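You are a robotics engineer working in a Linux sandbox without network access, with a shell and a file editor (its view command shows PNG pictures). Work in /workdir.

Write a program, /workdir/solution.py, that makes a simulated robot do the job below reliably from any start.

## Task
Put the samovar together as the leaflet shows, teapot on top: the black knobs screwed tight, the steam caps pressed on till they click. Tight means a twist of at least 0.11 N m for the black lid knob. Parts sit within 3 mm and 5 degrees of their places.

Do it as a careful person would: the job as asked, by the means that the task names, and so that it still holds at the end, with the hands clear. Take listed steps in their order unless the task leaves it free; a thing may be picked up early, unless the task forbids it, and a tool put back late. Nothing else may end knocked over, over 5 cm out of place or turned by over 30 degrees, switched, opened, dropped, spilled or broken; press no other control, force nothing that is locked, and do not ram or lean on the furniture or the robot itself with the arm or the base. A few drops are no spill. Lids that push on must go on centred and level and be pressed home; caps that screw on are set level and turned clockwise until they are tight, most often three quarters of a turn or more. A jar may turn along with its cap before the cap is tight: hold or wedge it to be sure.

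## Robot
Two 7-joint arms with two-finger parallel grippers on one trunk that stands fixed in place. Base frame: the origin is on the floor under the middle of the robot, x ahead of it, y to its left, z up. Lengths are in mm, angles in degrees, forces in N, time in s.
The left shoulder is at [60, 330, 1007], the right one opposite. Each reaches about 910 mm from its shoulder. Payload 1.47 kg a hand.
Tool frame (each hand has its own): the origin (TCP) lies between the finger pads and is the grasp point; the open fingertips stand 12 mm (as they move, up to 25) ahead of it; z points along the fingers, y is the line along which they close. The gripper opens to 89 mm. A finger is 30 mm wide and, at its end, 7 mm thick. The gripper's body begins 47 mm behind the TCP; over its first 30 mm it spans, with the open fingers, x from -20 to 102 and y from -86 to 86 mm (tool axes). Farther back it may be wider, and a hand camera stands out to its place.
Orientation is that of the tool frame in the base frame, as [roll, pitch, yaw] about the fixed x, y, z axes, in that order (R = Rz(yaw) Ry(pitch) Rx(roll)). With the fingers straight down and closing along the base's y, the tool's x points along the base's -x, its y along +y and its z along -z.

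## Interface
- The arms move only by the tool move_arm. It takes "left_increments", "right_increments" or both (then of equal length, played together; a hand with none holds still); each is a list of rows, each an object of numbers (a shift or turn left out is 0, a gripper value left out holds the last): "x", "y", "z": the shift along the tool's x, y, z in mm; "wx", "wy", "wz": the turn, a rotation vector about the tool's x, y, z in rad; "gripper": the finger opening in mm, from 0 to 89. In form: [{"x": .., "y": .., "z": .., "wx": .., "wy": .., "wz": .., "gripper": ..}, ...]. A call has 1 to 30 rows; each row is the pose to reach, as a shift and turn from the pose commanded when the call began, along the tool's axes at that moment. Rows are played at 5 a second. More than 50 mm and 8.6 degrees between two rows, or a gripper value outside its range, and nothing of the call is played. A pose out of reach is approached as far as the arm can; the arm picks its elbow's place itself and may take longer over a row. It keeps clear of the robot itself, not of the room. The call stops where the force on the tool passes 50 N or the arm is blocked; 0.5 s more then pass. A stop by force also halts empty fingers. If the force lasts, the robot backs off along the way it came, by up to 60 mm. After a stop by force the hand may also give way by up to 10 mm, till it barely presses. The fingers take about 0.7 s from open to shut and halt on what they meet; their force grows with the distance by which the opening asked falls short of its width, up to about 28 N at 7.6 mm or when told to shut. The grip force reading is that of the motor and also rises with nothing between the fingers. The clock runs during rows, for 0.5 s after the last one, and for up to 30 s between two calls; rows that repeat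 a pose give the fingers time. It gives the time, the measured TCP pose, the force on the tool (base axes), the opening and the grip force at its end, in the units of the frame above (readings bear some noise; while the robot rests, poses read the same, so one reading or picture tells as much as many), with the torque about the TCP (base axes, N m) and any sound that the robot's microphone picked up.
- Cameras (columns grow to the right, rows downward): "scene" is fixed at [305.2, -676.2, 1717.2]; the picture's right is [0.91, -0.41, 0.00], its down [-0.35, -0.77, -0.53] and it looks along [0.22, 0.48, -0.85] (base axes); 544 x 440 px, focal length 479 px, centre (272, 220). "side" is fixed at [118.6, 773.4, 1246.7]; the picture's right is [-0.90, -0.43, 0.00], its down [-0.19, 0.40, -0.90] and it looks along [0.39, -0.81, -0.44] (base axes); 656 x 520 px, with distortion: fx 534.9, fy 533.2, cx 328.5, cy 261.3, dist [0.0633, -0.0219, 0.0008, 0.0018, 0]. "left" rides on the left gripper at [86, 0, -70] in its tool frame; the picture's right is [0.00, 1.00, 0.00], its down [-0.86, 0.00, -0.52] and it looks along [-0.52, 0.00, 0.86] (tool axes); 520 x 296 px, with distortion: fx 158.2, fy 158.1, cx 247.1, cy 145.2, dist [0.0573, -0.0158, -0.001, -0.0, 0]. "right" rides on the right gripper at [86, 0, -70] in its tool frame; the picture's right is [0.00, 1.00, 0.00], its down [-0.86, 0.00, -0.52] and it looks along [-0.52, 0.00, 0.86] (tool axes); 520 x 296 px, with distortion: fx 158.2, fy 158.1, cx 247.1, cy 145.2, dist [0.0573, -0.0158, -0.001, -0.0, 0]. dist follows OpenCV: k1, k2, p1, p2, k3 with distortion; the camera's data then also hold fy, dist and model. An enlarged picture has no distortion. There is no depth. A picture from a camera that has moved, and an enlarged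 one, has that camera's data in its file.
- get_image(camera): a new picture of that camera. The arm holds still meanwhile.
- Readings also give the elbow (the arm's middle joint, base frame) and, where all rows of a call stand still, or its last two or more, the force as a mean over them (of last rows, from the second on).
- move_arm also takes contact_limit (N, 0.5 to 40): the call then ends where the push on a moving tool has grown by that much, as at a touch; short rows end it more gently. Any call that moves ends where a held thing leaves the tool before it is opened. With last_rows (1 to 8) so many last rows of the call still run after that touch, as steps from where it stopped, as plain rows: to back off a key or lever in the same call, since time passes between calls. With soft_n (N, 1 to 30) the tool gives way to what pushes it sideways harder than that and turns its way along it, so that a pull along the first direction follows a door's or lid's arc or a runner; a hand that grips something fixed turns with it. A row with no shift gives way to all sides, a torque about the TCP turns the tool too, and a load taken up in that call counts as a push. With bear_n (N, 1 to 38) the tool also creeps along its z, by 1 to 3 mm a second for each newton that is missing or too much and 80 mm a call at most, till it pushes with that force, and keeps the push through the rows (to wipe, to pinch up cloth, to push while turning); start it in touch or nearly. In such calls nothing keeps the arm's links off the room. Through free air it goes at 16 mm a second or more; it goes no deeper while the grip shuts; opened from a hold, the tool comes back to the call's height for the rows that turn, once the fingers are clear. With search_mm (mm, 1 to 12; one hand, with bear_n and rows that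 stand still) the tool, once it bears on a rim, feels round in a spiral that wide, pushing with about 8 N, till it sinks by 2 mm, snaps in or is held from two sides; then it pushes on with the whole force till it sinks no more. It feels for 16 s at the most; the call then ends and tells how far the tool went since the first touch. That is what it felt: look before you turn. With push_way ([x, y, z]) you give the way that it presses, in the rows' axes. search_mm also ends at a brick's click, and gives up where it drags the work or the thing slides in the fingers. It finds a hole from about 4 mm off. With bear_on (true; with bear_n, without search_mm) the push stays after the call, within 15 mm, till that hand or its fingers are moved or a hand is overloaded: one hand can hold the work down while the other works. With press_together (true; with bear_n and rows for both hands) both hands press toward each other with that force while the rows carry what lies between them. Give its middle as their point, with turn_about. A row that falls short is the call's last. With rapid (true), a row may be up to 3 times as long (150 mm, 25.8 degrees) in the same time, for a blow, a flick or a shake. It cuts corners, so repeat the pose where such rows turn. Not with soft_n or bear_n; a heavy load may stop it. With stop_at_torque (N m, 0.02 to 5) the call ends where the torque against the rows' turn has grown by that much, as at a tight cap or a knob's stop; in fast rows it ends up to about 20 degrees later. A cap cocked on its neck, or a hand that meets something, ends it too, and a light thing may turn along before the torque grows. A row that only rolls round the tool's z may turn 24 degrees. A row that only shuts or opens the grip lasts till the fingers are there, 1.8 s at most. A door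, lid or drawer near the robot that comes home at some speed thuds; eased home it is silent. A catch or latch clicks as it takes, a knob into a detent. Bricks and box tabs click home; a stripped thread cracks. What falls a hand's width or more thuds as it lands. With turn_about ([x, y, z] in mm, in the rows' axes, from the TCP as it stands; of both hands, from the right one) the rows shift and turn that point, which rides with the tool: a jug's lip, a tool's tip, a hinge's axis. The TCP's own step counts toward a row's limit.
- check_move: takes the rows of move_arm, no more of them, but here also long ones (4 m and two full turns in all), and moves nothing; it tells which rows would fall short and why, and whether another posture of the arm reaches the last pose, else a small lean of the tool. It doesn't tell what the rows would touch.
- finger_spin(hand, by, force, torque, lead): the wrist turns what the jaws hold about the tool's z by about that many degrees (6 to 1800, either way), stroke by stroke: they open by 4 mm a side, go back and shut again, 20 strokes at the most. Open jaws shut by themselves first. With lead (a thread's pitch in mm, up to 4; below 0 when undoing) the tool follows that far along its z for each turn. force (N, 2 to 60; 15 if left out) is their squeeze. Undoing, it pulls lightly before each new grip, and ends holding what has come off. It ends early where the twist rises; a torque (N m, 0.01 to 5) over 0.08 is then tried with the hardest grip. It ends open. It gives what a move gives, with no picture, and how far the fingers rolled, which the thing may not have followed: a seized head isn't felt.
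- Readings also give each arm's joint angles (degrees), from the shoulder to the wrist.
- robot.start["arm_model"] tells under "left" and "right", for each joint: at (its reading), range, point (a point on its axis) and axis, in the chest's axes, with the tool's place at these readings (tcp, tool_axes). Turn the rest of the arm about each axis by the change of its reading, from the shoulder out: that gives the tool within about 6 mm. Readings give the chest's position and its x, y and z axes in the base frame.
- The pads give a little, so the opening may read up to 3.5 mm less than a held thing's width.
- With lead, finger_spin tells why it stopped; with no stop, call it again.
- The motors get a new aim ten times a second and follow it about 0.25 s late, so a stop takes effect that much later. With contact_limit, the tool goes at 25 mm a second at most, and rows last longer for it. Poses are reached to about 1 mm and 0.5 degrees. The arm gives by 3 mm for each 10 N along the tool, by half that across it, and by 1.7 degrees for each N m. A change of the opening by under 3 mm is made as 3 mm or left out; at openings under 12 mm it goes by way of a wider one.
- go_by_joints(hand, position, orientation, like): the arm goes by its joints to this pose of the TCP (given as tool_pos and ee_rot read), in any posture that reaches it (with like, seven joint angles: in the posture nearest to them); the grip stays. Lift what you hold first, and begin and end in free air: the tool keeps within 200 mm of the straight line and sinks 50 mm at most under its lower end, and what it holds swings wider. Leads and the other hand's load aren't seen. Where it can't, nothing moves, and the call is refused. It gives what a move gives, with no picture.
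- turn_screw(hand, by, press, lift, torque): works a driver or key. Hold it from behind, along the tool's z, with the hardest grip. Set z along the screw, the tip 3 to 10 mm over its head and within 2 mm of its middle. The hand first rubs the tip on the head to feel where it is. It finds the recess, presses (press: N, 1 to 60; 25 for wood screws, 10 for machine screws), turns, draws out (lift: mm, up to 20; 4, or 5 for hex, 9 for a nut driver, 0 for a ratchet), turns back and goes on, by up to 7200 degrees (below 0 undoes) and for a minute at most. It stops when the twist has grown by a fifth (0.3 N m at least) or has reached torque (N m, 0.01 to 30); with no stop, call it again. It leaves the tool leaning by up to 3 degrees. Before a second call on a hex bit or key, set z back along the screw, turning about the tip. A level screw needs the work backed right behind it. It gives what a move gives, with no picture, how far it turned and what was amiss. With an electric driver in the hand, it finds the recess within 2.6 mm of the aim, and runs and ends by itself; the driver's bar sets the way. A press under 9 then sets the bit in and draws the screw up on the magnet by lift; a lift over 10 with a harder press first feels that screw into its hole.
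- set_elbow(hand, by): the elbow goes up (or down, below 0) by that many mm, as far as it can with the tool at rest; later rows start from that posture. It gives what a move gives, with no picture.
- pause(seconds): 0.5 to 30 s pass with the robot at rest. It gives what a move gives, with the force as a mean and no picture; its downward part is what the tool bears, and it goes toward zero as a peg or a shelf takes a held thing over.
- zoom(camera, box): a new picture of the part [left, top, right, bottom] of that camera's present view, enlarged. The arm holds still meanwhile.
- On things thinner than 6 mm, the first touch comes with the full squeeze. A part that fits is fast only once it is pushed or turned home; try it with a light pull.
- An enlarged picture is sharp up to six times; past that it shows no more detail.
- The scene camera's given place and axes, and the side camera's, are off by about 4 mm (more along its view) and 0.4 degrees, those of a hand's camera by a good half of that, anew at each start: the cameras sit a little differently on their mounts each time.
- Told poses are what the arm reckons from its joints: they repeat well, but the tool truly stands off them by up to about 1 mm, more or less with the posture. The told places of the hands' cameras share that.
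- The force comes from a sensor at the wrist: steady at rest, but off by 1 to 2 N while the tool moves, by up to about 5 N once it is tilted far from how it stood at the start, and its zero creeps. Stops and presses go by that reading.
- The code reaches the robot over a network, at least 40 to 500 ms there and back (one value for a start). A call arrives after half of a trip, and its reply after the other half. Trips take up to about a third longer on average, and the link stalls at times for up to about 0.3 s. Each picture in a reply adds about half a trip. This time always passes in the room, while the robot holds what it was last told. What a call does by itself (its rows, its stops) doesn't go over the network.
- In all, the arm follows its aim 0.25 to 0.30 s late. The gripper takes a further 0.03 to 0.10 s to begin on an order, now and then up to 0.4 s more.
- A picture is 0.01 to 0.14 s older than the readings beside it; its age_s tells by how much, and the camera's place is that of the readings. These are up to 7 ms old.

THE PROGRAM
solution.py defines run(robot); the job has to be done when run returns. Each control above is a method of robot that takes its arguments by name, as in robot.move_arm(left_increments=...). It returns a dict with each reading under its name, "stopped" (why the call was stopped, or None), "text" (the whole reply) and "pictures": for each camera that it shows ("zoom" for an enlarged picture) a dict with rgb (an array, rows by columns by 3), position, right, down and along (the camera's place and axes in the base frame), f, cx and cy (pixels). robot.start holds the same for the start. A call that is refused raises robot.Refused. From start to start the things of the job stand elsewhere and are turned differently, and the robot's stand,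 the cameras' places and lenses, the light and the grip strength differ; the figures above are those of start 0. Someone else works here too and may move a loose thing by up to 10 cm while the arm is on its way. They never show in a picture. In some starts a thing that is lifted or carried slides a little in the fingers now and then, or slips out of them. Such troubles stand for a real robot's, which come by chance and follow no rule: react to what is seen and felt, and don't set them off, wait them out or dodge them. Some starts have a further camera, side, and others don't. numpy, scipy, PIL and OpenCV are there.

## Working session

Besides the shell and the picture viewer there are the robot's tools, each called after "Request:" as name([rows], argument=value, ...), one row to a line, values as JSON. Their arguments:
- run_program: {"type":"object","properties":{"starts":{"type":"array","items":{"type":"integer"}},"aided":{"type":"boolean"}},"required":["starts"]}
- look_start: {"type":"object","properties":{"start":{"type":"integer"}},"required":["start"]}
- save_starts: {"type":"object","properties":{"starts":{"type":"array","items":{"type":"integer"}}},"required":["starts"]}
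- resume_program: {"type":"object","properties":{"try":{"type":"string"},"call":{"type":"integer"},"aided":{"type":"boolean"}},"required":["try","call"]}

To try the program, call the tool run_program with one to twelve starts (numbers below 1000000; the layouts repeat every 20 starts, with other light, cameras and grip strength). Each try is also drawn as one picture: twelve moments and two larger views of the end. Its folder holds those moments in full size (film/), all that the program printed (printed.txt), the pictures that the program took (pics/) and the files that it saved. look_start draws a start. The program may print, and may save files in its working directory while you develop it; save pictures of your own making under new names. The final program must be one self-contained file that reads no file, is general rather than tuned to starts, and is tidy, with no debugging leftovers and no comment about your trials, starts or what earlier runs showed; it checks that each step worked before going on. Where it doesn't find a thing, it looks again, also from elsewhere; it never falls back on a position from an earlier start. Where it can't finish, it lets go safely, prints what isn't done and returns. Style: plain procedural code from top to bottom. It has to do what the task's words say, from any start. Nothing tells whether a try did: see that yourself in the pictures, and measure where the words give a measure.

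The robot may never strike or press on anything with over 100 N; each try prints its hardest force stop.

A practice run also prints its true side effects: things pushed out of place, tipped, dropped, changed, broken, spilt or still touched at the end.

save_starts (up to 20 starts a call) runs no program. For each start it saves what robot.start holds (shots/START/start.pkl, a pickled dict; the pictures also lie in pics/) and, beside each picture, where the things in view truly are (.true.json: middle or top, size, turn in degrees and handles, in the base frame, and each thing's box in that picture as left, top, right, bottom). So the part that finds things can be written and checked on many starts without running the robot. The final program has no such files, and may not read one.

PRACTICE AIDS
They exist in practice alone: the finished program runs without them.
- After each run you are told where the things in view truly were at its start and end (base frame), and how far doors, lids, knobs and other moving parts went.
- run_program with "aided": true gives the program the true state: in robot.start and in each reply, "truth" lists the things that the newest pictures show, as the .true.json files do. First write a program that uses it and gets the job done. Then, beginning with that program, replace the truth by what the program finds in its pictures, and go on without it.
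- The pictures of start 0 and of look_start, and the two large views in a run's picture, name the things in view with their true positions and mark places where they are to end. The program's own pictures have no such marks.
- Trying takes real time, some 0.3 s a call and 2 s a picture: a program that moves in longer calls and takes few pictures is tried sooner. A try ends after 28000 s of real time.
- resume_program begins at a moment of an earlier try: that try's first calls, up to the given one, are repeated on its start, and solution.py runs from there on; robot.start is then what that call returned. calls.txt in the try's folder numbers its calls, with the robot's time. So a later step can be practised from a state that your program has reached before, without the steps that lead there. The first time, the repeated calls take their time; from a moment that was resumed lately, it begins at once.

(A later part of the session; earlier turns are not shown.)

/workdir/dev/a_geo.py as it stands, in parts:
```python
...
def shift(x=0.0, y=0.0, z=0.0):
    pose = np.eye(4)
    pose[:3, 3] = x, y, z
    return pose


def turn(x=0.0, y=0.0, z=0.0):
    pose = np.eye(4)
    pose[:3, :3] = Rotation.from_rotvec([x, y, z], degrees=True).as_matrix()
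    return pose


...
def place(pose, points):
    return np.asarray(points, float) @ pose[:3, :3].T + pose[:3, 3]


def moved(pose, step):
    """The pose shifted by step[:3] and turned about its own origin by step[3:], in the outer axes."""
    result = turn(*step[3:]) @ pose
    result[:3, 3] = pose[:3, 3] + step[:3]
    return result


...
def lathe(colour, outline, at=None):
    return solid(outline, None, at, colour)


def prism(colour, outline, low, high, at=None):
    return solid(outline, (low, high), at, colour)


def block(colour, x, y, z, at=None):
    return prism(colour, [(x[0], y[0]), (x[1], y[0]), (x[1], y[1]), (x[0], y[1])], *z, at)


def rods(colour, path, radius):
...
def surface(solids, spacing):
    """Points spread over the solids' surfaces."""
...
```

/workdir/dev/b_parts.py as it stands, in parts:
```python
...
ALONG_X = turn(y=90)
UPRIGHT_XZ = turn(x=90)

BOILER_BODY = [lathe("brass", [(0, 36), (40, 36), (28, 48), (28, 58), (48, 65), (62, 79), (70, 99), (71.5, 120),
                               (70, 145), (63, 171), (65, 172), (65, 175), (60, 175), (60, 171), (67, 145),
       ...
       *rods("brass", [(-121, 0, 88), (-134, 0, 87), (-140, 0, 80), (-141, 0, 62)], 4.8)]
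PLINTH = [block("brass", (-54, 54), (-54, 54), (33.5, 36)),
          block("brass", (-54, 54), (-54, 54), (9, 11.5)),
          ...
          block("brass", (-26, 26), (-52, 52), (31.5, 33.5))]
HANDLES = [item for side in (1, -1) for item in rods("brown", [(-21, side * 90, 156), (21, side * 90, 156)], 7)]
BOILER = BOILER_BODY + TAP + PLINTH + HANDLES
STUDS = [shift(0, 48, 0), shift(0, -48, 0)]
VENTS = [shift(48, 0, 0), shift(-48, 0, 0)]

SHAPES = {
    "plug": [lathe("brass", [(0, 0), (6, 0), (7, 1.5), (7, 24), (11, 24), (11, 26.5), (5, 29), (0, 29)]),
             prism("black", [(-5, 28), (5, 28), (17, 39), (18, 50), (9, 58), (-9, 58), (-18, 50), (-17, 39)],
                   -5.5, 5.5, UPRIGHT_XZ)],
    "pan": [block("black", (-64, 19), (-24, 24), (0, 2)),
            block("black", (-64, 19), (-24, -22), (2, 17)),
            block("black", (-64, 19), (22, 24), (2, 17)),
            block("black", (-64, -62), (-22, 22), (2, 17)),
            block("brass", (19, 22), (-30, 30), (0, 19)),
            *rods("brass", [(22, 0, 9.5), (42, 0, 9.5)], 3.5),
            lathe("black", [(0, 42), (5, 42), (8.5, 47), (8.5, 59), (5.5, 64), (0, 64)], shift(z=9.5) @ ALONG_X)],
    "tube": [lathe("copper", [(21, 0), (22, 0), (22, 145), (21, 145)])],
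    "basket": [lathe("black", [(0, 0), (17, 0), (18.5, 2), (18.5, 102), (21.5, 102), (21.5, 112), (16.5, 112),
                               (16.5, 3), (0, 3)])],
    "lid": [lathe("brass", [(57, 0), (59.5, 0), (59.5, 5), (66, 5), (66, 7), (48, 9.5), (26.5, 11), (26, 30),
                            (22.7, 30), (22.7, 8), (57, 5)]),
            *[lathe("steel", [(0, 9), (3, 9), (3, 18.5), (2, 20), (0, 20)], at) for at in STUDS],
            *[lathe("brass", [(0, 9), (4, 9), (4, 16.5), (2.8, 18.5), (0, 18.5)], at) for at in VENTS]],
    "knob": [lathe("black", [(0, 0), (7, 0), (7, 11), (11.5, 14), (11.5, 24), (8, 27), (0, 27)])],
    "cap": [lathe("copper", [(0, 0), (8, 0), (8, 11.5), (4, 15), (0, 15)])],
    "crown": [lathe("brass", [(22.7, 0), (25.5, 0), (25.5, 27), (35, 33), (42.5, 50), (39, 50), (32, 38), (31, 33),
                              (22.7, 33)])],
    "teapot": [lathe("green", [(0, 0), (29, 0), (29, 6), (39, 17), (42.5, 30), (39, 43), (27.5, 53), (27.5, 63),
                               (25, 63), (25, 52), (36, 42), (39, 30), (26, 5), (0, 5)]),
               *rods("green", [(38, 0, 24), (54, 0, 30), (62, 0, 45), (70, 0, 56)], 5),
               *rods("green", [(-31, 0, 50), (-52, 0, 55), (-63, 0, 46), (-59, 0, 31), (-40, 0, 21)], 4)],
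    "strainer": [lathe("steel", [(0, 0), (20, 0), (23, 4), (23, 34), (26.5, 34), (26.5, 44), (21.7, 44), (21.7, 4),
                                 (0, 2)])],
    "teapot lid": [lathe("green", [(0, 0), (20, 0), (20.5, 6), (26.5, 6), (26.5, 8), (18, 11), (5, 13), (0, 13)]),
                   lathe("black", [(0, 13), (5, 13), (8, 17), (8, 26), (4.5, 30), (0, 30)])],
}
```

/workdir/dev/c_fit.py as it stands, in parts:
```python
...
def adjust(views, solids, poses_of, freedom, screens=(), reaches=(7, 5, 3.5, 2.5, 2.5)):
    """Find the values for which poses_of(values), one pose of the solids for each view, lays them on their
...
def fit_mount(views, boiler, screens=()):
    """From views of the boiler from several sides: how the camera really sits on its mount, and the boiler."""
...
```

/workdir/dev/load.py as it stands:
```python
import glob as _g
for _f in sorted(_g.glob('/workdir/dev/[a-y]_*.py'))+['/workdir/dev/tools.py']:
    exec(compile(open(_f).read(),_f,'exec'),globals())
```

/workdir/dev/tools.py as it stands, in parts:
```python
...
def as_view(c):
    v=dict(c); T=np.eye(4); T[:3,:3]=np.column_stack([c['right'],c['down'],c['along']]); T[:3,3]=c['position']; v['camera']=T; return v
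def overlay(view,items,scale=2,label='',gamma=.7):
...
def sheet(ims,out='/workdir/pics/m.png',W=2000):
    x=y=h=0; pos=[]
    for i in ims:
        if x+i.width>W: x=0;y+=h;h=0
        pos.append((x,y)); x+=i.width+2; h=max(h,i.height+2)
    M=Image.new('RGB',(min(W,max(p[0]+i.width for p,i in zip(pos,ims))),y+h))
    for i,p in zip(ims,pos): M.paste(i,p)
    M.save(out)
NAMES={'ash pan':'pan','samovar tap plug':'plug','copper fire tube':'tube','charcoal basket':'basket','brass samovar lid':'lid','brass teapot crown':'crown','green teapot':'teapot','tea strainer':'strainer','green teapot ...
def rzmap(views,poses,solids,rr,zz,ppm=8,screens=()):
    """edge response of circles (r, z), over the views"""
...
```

View /workdir/pics/m.png

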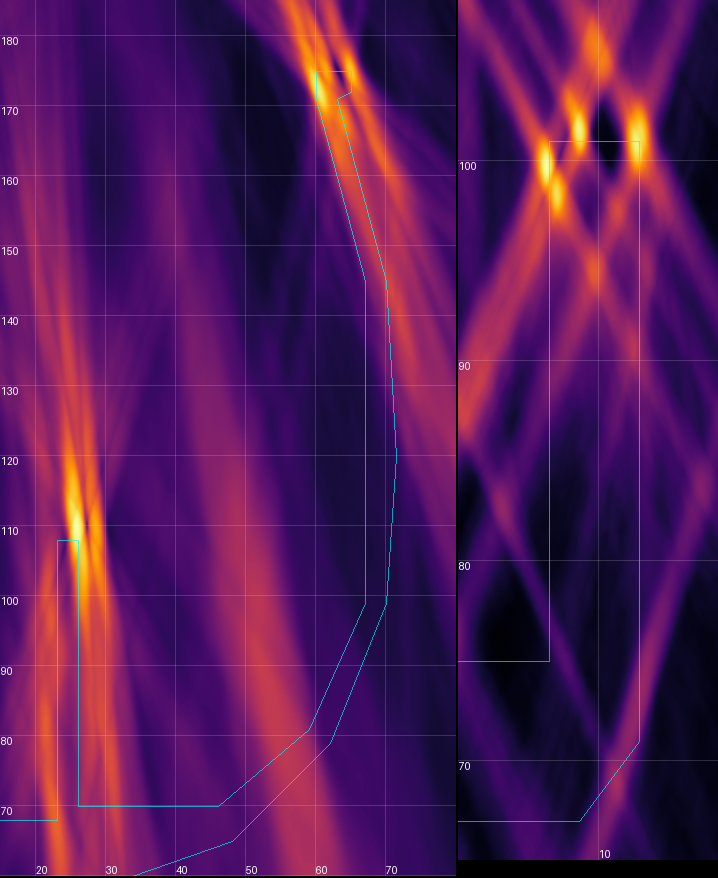

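```bash
cd /workdir; python3 - <<'EOF'
s=open('dev/b_parts.py').read()
i=s.index('BOILER_BODY'); j=s.index('PLINTH =')
s=s[:i]+'''BOILER_BODY = [lathe("brass", [(0, 36), (41.5, 36), (29, 47), (29, 58), (48, 65), (62, 79), (70.5, 99), (72, 120),
                               (70.5, 145), (63.8, 171), (65, 172), (65, 175), (61.3, 175), (60.4, 172), (67, 145),
                               (67, 99), (59, 81), (44, 70), (25.5, 70), (25.5, 100), (28.4, 110), (25.9, 110),
                               (22.7, 100), (22.7, 68), (0, 68)])]
TAP_AT = shift(-107.8, 0, 0)
TAP = [lathe("brass", [(0, 69), (9, 69), (11.9, 73), (11.9, 99), (9, 99), (7.4, 97.3), (7.4, 74), (0, 74)], TAP_AT),
       *rods("brass", [(-68, 0, 87), (-97, 0, 87)], 6.5),
       *rods("brass", [(-119, 0, 87), (-133, 0, 86), (-139, 0, 79), (-141, 0, 61)], 4.8)]
'''+s[j:]
s=s.replace('(-21, side * 90, 156), (21, side * 90, 156)','(-21, side * 90, 149), (21, side * 90, 149)')
open('dev/b_parts.py','w').write(s)
EOF
cat > t_fit.py <<'EOF'
exec(open('dev/load.py').read())
st,V=pickle.load(open('runs/007_start2/views.pkl','rb'))
mounts={}
for hand in ('left','right'):
    vs=[as_view(c) for n,h,P,c,_ in V if h==hand and n in ('brass samovar boiler',)]
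    M,B,s,val=fit_mount(vs,shift(495,40,740)); print(hand,val[:10],s,B[:3,3]); mounts[hand]=M,B
pickle.dump(mounts,open('pics/mounts.pkl','wb'))
ims=[]; maps=[]
for name,key in NAMES.items():
    W=[v for v in V if v[0]==name]
    if not W or key=='boiler': continue
    h=W[0][1]; vs=[as_view(w[3]) for w in W]
    for v in vs: v['camera']=v['camera']@mounts[h][0]
    t=[t for t in st['truth'] if t['name']==name and np.allclose(t['centre'],W[0][2])][0]
    best=None
    for dy in (0,90,180,270) if key in('plug','pan','teapot','lid') else (0,):
        T0=shift(*t['centre'][:2],mounts[h][1][2,3])@turn(z=t['yaw']+dy)
        Ts=[fit(v,SHAPES[key],T0,(3,3,0,0,0,2),search=8) for v in vs]
        sc=np.mean([s for T,s in Ts])
        if best is None or sc>best[0]: best=sc,dy,Ts
    sc,dy,Ts=best
    print(key,dy,[(T[:2,3]-t['centre'][:2],round(s,2)) for T,s in Ts])
    T0=Ts[0][0].copy(); T0[:3,3]=np.mean([T[:3,3] for T,s in Ts],0)
    val,s=adjust(vs,SHAPES[key],lambda x:[moved(T0,np.r_[x[:2]+x[3+3*i:5+3*i],x[5+3*i],0,0,x[2]]) for i in range(len(vs))],[2,2,2]+[.2]*3*len(vs))
    ps=[moved(T0,np.r_[val[:2]+val[3+3*i:5+3*i],val[5+3*i],0,0,val[2]]) for i in range(len(vs))]
    if key in('plug','pan','teapot','lid'): ims+=[overlay(v,[(SHAPES[key],T)],1.25,key) for v,T in zip(vs,ps)]
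    if key!='pan':
        o=SHAPES[key][0]['outline']; hh=max(s['outline'][:,1].max() for s in SHAPES[key] if s['depth'] is None)
        I,pk=rzmap(vs,ps,SHAPES[key],(2,o[:,0].max()+5),(max(-3,hh-65),hh+4),8); print('    ',pk[:8]); maps.append(I)
sheet(ims); sheet(maps,'pics/m2.png')
EOF
python3 t_fit.py
```

```text
left [ 0.63 -0.98 -0.11 -0.09  0.09  0.1  -0.34  1.07  1.43 -0.08] 0.7941031199677456 [494.66  41.07 741.43]
right [ 0.43  2.08  1.28 -0.27 -0.25  0.07 -0.08  1.25  0.86 -0.05] 0.7915871706340919 [494.92  41.25 740.86]
pan 0 [(array([-1.38,  1.53]), 0.52), (array([0.61, 1.78]), 0.59), (array([-1.37,  1.7 ]), 0.56)]
plug 0 [(array([-0.13,  1.25]), 0.55), (array([-0.17,  1.84]), 0.75), (array([-0.48,  0.65]), 0.52)]
     [(0.39, 11.0, 27.0), (0.34, 11.25, 24.75), (0.24, 7.0, 11.75), (0.23, 6.75, 31.75), (0.23, 3.25, 16.5), (0.22, 7.5, 1.0), (0.22, 6.5, 20.0), (0.21, 6.0, 3.75)]
tube 0 [(array([0.32, 0.99]), 0.74), (array([-0.21,  0.63]), 0.46), (array([ 0.  , -0.49]), 0.69)]
     [(0.83, 20.25, 145.0), (0.49, 18.5, 141.0), (0.48, 22.25, 137.5)]
basket 0 [(array([-0.37,  1.03]), 0.91), (array([-0.31,  1.24]), 0.8), (array([-0.67,  1.73]), 0.9)]
     [(0.88, 16.75, 112.0), (0.79, 21.25, 112.0), (0.51, 22.0, 107.5), (0.51, 16.5, 116.0), (0.47, 20.75, 116.0), (0.45, 17.0, 107.5), (0.42, 18.5, 114.5)]
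lid 270 [(array([0.72, 1.21]), 0.64), (array([-0.36,  1.29]), 0.8), (array([-0.19,  0.35]), 0.71)]
     [(0.86, 22.25, 30.25), (0.77, 66.0, 8.75), (0.6, 26.0, 30.0), (0.5, 25.25, 5.0), (0.5, 22.0, 9.0), (0.45, 26.0, 9.0), (0.44, 27.0, 11.0), (0.44, 23.0, 3.5)]
crown 0 [(array([-0.11,  0.4 ]), 0.62), (array([-0.2 ,  0.51]), 0.82), (array([0.03, 0.29]), 0.61)]
     [(0.88, 22.25, 36.25), (0.82, 42.5, 50.0), (0.73, 30.75, 41.0), (0.71, 39.0, 50.0), (0.6, 30.5, 37.0), (0.49, 31.0, 27.75), (0.48, 41.75, 54.0), (0.46, 31.75, 29.75)]
teapot 180 [(array([0.55, 1.39]), 0.62), (array([0.2 , 1.07]), 0.49), (array([0.4 , 0.88]), 0.58)]
     [(0.68, 25.0, 63.5), (0.62, 27.5, 63.0), (0.62, 27.0, 61.5), (0.61, 25.0, 50.0), (0.61, 23.5, 60.5), (0.6, 24.0, 51.5), (0.58, 23.75, 58.0), (0.57, 27.75, 54.0)]
strainer 0 [(array([-0.11,  1.24]), 0.85), (array([-0.3,  1.1]), 0.64), (array([0.11, 1.11]), 0.82)]
     [(0.86, 22.0, 44.0), (0.85, 26.5, 44.0), (0.44, 20.75, 41.75)]
teapot lid 0 [(array([0.46, 2.37]), 0.86), (array([0.36, 1.25]), 0.8), (array([1.41, 1.18]), 0.85)]
     [(0.72, 8.0, 26.0), (0.6, 5.0, 29.25), (0.55, 26.5, 8.0), (0.36, 8.25, 17.5), (0.35, 8.0, 15.0)]
cap 0 [(array([0.45, 1.32]), 0.77), (array([-0.32,  1.36]), 0.75), (array([-0.28,  0.82]), 0.86)]
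     [(0.84, 8.0, 11.5), (0.55, 8.25, 8.5), (0.51, 8.0, 0.0)]
```

View /workdir/pics/m.png

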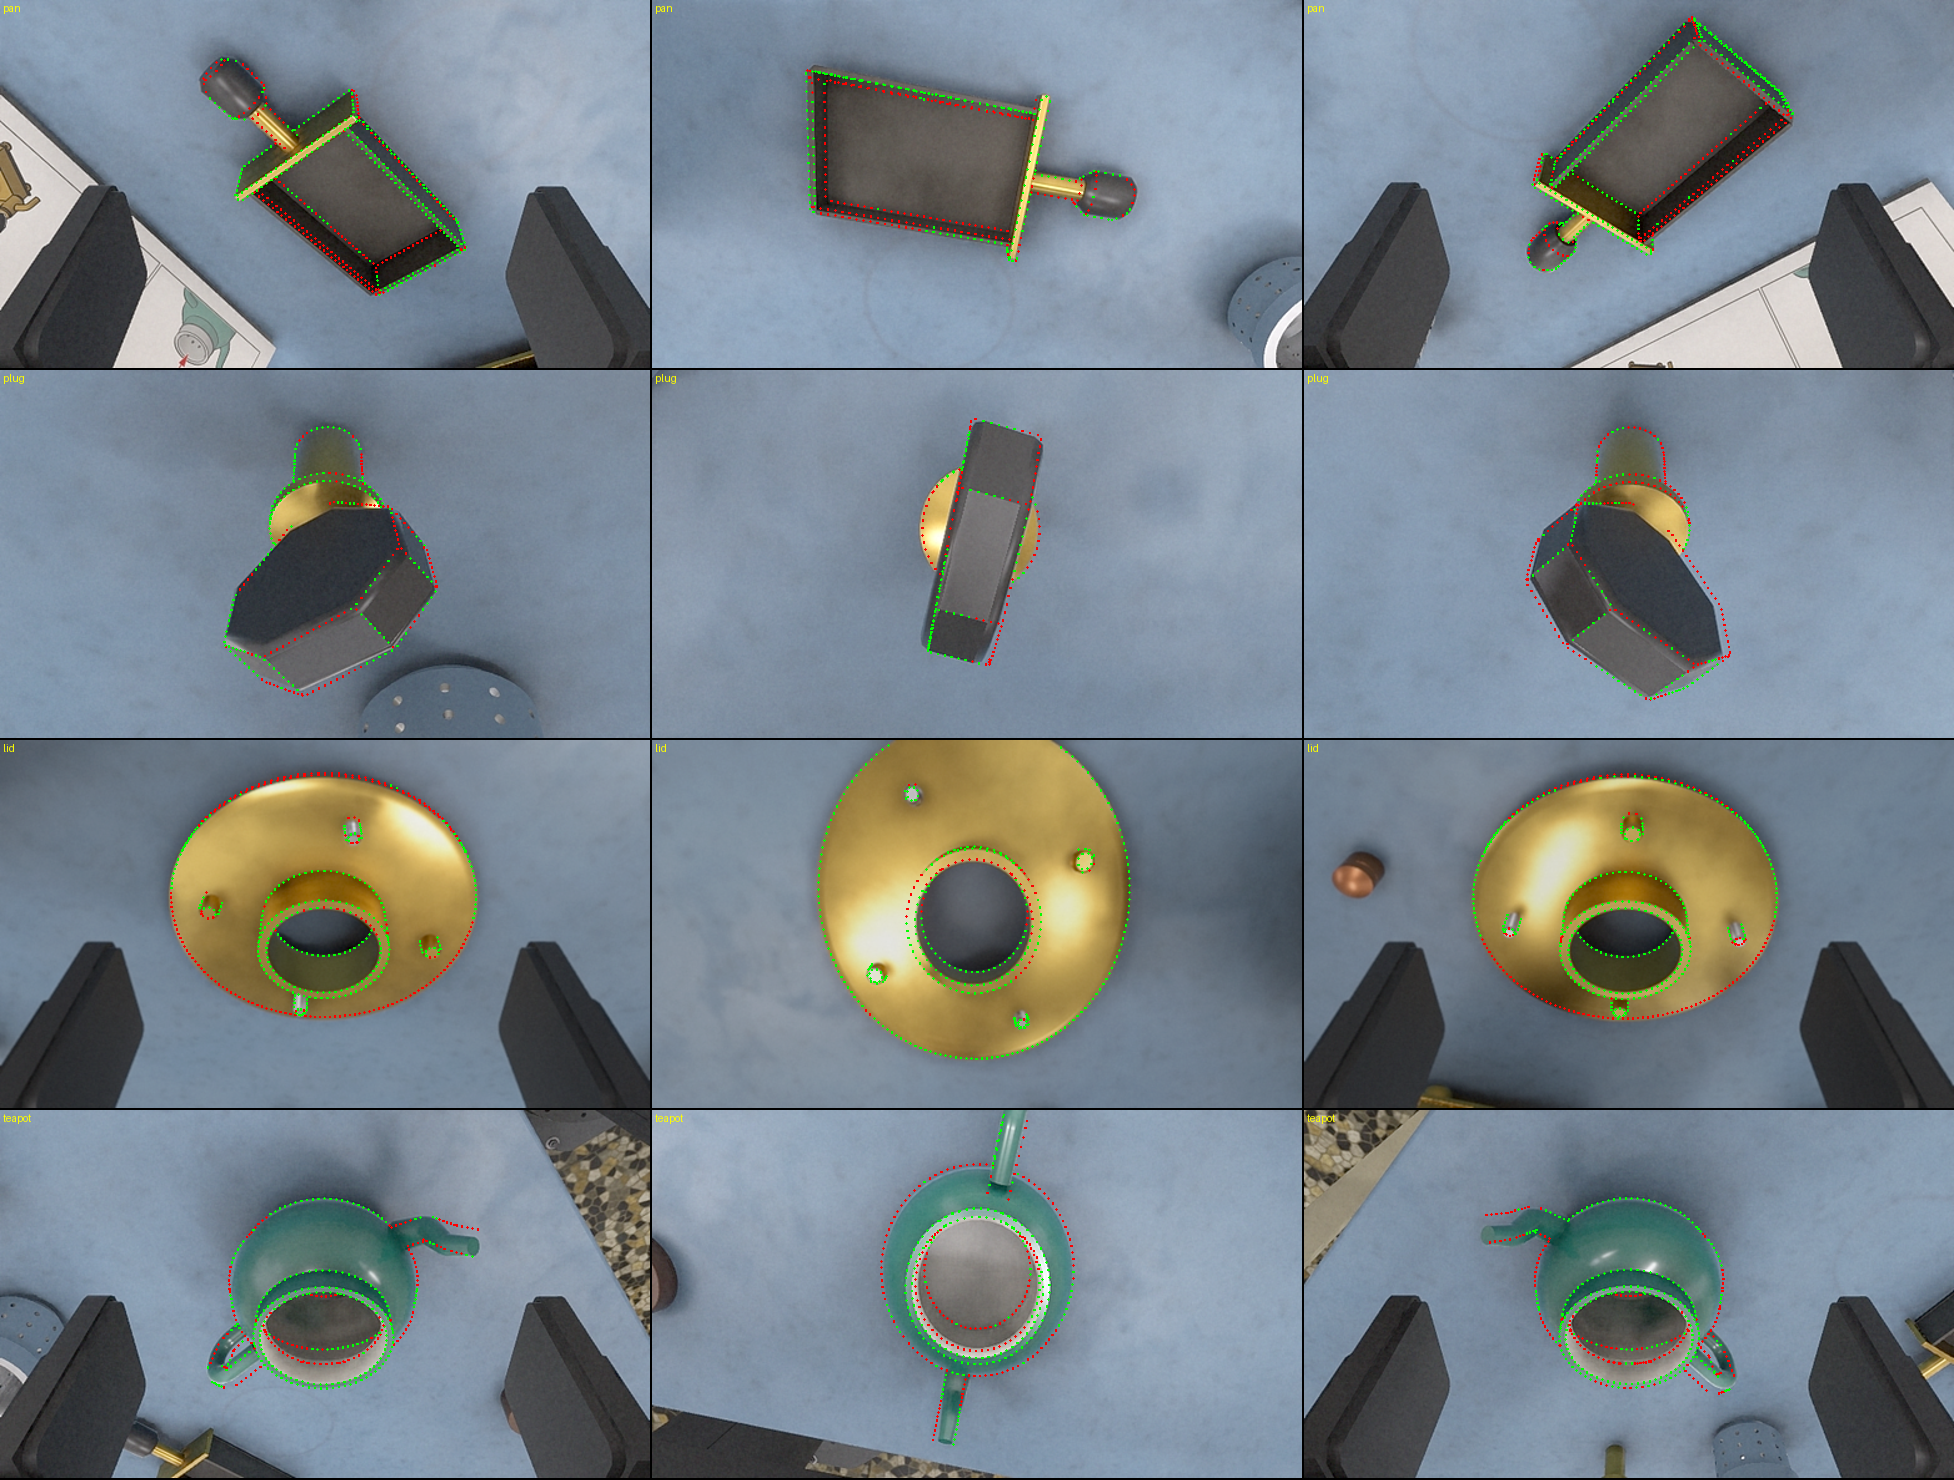

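View /workdir/pics/m2.png

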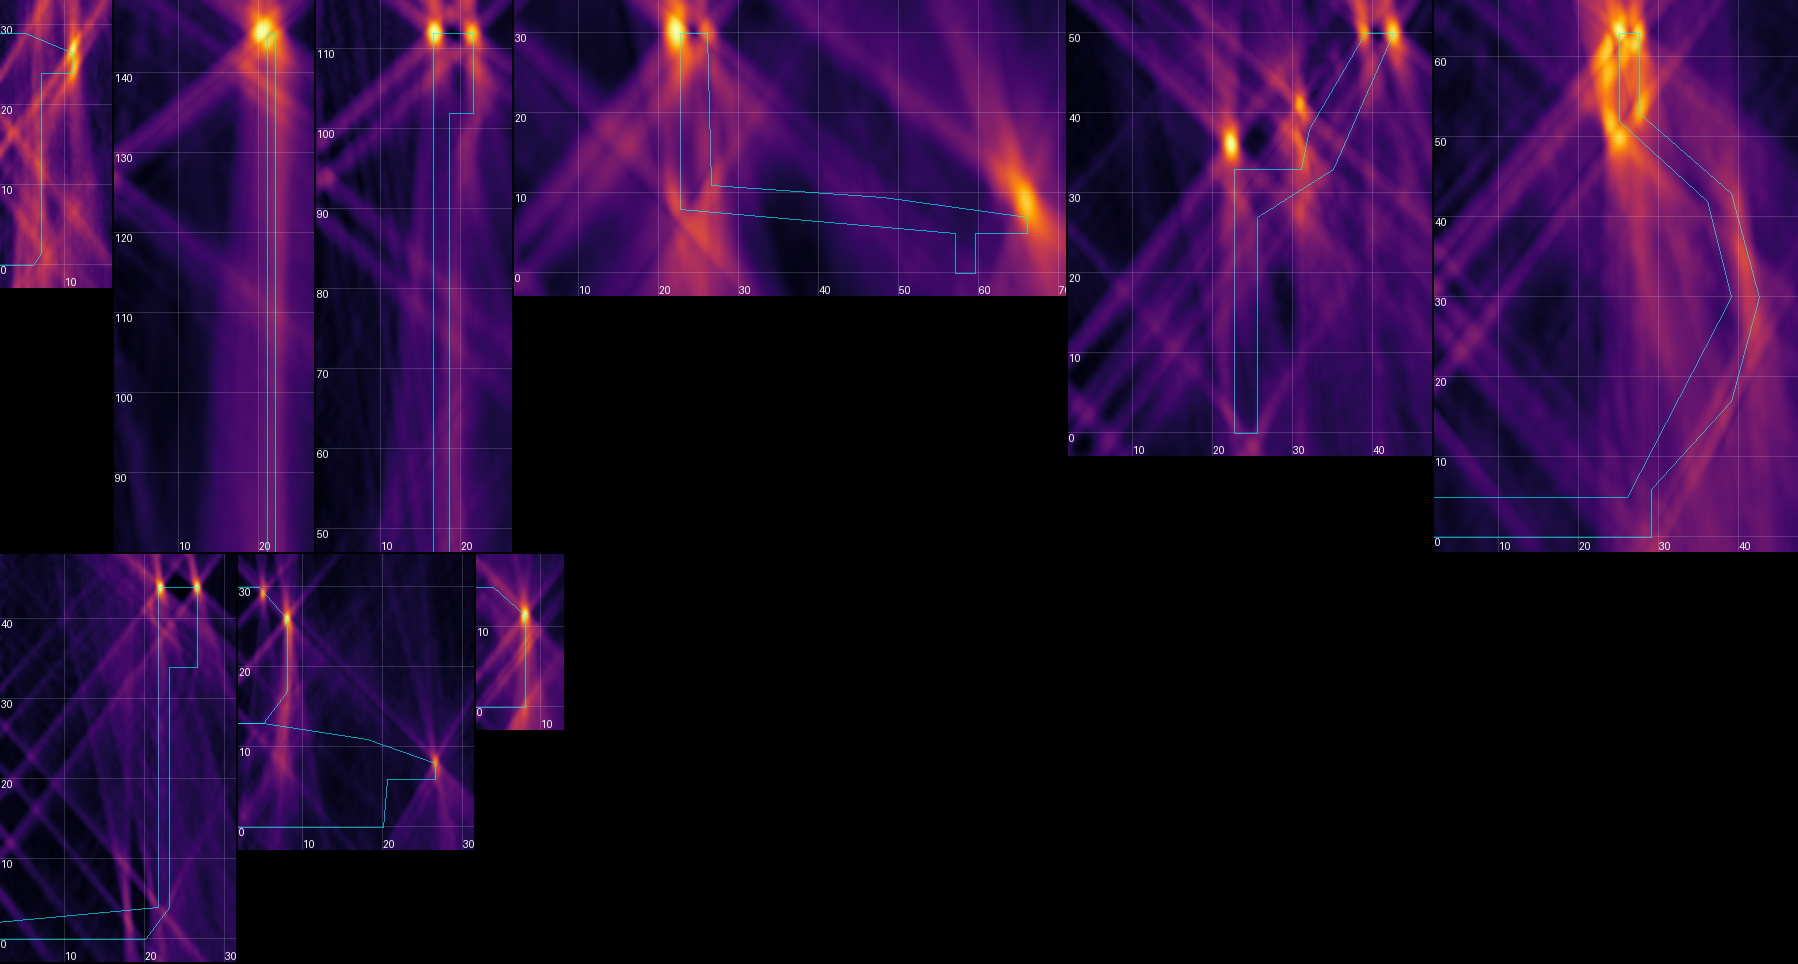

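```bash
cd /workdir; python3 - <<'EOF'
s=open('dev/b_parts.py').read()
i=s.index('SHAPES = {')
s=s[:i]+'''SHAPES = {
    "plug": [lathe("brass", [(0, 0), (5.5, 0), (7, 1.5), (7, 24), (11, 24), (11, 26.7), (5, 29), (0, 29)]),
             prism("black", [(-5, 28), (5, 28), (16.8, 39), (17.7, 50), (9, 57.5), (-9, 57.5), (-17.7, 50),
                             (-16.8, 39)], -4.8, 4.8, UPRIGHT_XZ)],
    "pan": [block("black", (-64, 18.5), (-25, 25), (0, 2)),
            block("black", (-64, 18.5), (-25, -23), (2, 17)),
            block("black", (-64, 18.5), (23, 25), (2, 17)),
            block("black", (-64, -62), (-23, 23), (2, 17)),
            block("brass", (18.5, 21.5), (-30, 30), (0, 19)),
            *rods("brass", [(21.5, 0, 9.5), (42, 0, 9.5)], 4),
            lathe("black", [(0, 42), (5, 42), (8.5, 47), (8.5, 59), (5.5, 64), (0, 64)], shift(z=9.5) @ ALONG_X)],
    "tube": [lathe("copper", [(20.4, 0), (22, 0), (22, 145), (20.4, 145)])],
    "basket": [lathe("black", [(0, 0), (17, 0), (18.5, 2), (18.5, 102), (21.3, 102), (21.3, 112), (16.7, 112),
                               (16.7, 3), (0, 3)])],
    "lid": [lathe("brass", [(57, 0), (59.5, 0), (59.5, 6), (66, 6), (66, 8.5), (48, 10.5), (26.7, 11.5), (26, 30),
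                            (22.3, 30), (22.3, 9), (57, 6)]),
            *[lathe("steel", [(0, 10), (3, 10), (3, 20), (2, 21.5), (0, 21.5)], at) for at in STUDS],
            *[lathe("brass", [(0, 10), (4, 10), (4, 18), (2.8, 20), (0, 20)], at) for at in VENTS]],
    "knob": [lathe("black", [(0, 0), (7, 0), (7, 11), (11.5, 14), (11.5, 24), (8, 27), (0, 27)])],
    "cap": [lathe("copper", [(0, 0), (8, 0), (8, 11.5), (4, 15), (0, 15)])],
    "crown": [lathe("brass", [(22.3, 0), (25.5, 0), (25.5, 27), (35, 33), (42.5, 50), (39, 50), (30.7, 41),
                              (30.6, 36.2), (22.3, 36.2)])],
    "teapot": [lathe("green", [(0, 0), (29, 0), (29, 6), (38.5, 17), (41.5, 30), (38.5, 43), (27.5, 53.5), (27.5, 63),
                               (25, 63), (24.5, 50), (36, 42), (39, 30), (26, 5), (0, 5)]),
               *rods("green", [(38, 0, 24), (54, 0, 30), (61, 0, 47), (70, 0, 60)], 4.5),
               *rods("green", [(-31, 0, 50), (-52, 0, 55), (-63, 0, 46), (-59, 0, 31), (-40, 0, 21)], 4)],
    "strainer": [lathe("steel", [(0, 0), (20, 0), (23, 4), (23, 34), (26.5, 34), (26.5, 44), (22, 44), (21.5, 4),
                                 (0, 2)])],
    "teapot lid": [lathe("green", [(0, 0), (20, 0), (20.5, 6), (26.5, 6), (26.5, 8), (18, 11), (5, 13), (0, 13)]),
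                   lathe("black", [(0, 13), (5, 13), (8, 17), (8, 26), (5, 29.5), (0, 29.5)])],
}
'''
open('dev/b_parts.py','w').write(s)
EOF
cat > t_lay.py <<'EOF'
exec(open('dev/load.py').read())
I=Image.new('RGB',(1100,620),'white'); D=ImageDraw.Draw(I)
col={'pan':'gray','plug':'purple','tube':'red','basket':'black','lid':'gold','crown':'orange','teapot':'green','strainer':'cyan','teapot lid':'lime','knob':'blue','cap':'magenta'}
mind=[]
for s in range(20):
    T={}
    for f in sorted(glob.glob(f'shots/{s}/pics/*.true.json')):
        for t in json.load(open(f))['things']: T[(t['name'],tuple(t['centre']))]=t
    b=np.array([t for t in T.values() if 'boiler' in t['name']][0]['centre'][:2])+[36.7,0]
    L=[]; cl=[]
    for t in T.values():
        k=NAMES[t['name']]
        if k in col:
            d=np.array(t['centre'][:2])-b; r=t['size'][1]/2
            x,y=550-d[1],300-d[0]; D.ellipse([x-r,y-r,x+r,y+r],outline=col[k])
            if abs(d[0])<45+r and -380<d[1]<0 and k!='pan': L.append((k,d))
            cl.append(place(shift(*t['centre'][:2],0)@turn(z=t['yaw']),surface(SHAPES[k],4))[:,:2])
    cl.append(place(shift(*b,0),surface(BOILER,5))[:,:2])
    from scipy.spatial import cKDTree
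    m=min(cKDTree(a).query(c)[0].min() for i,a in enumerate(cl) for c in cl[:i])
    print(s,L,'min gap',round(m))
D.ellipse([550-72,300-72,550+72,300+72],outline='black'); D.rectangle([550,275,550+190,325],outline='black')
I.save('pics/m.png')
EOF
python3 t_lay.py
```

```text
0 [] min gap 43
1 [('teapot', array([ -78.7, -253. ]))] min gap 41
2 [('strainer', array([   5.3, -368. ]))] min gap 39
3 [] min gap 27
4 [] min gap 33
5 [] min gap 31
6 [('plug', array([ -36.7, -168. ]))] min gap 27
7 [('teapot lid', array([  31.3, -164. ]))] min gap 41
8 [('strainer', array([  16.3, -359. ]))] min gap 34
9 [('plug', array([  47.3, -269. ])), ('teapot', array([ -76.7, -241. ]))] min gap 44
10 [] min gap 28
11 [] min gap 42
12 [('plug', array([  54.3, -229. ]))] min gap 29
13 [] min gap 23
14 [('teapot lid', array([  31.3, -196. ]))] min gap 35
15 [] min gap 41
16 [('strainer', array([  -3.7, -374. ]))] min gap 42
17 [('teapot lid', array([ -60.7, -228. ]))] min gap 30
18 [('strainer', array([  -1.7, -370. ]))] min gap 30
19 [('teapot', array([ -63.7, -321. ]))] min gap 22
```

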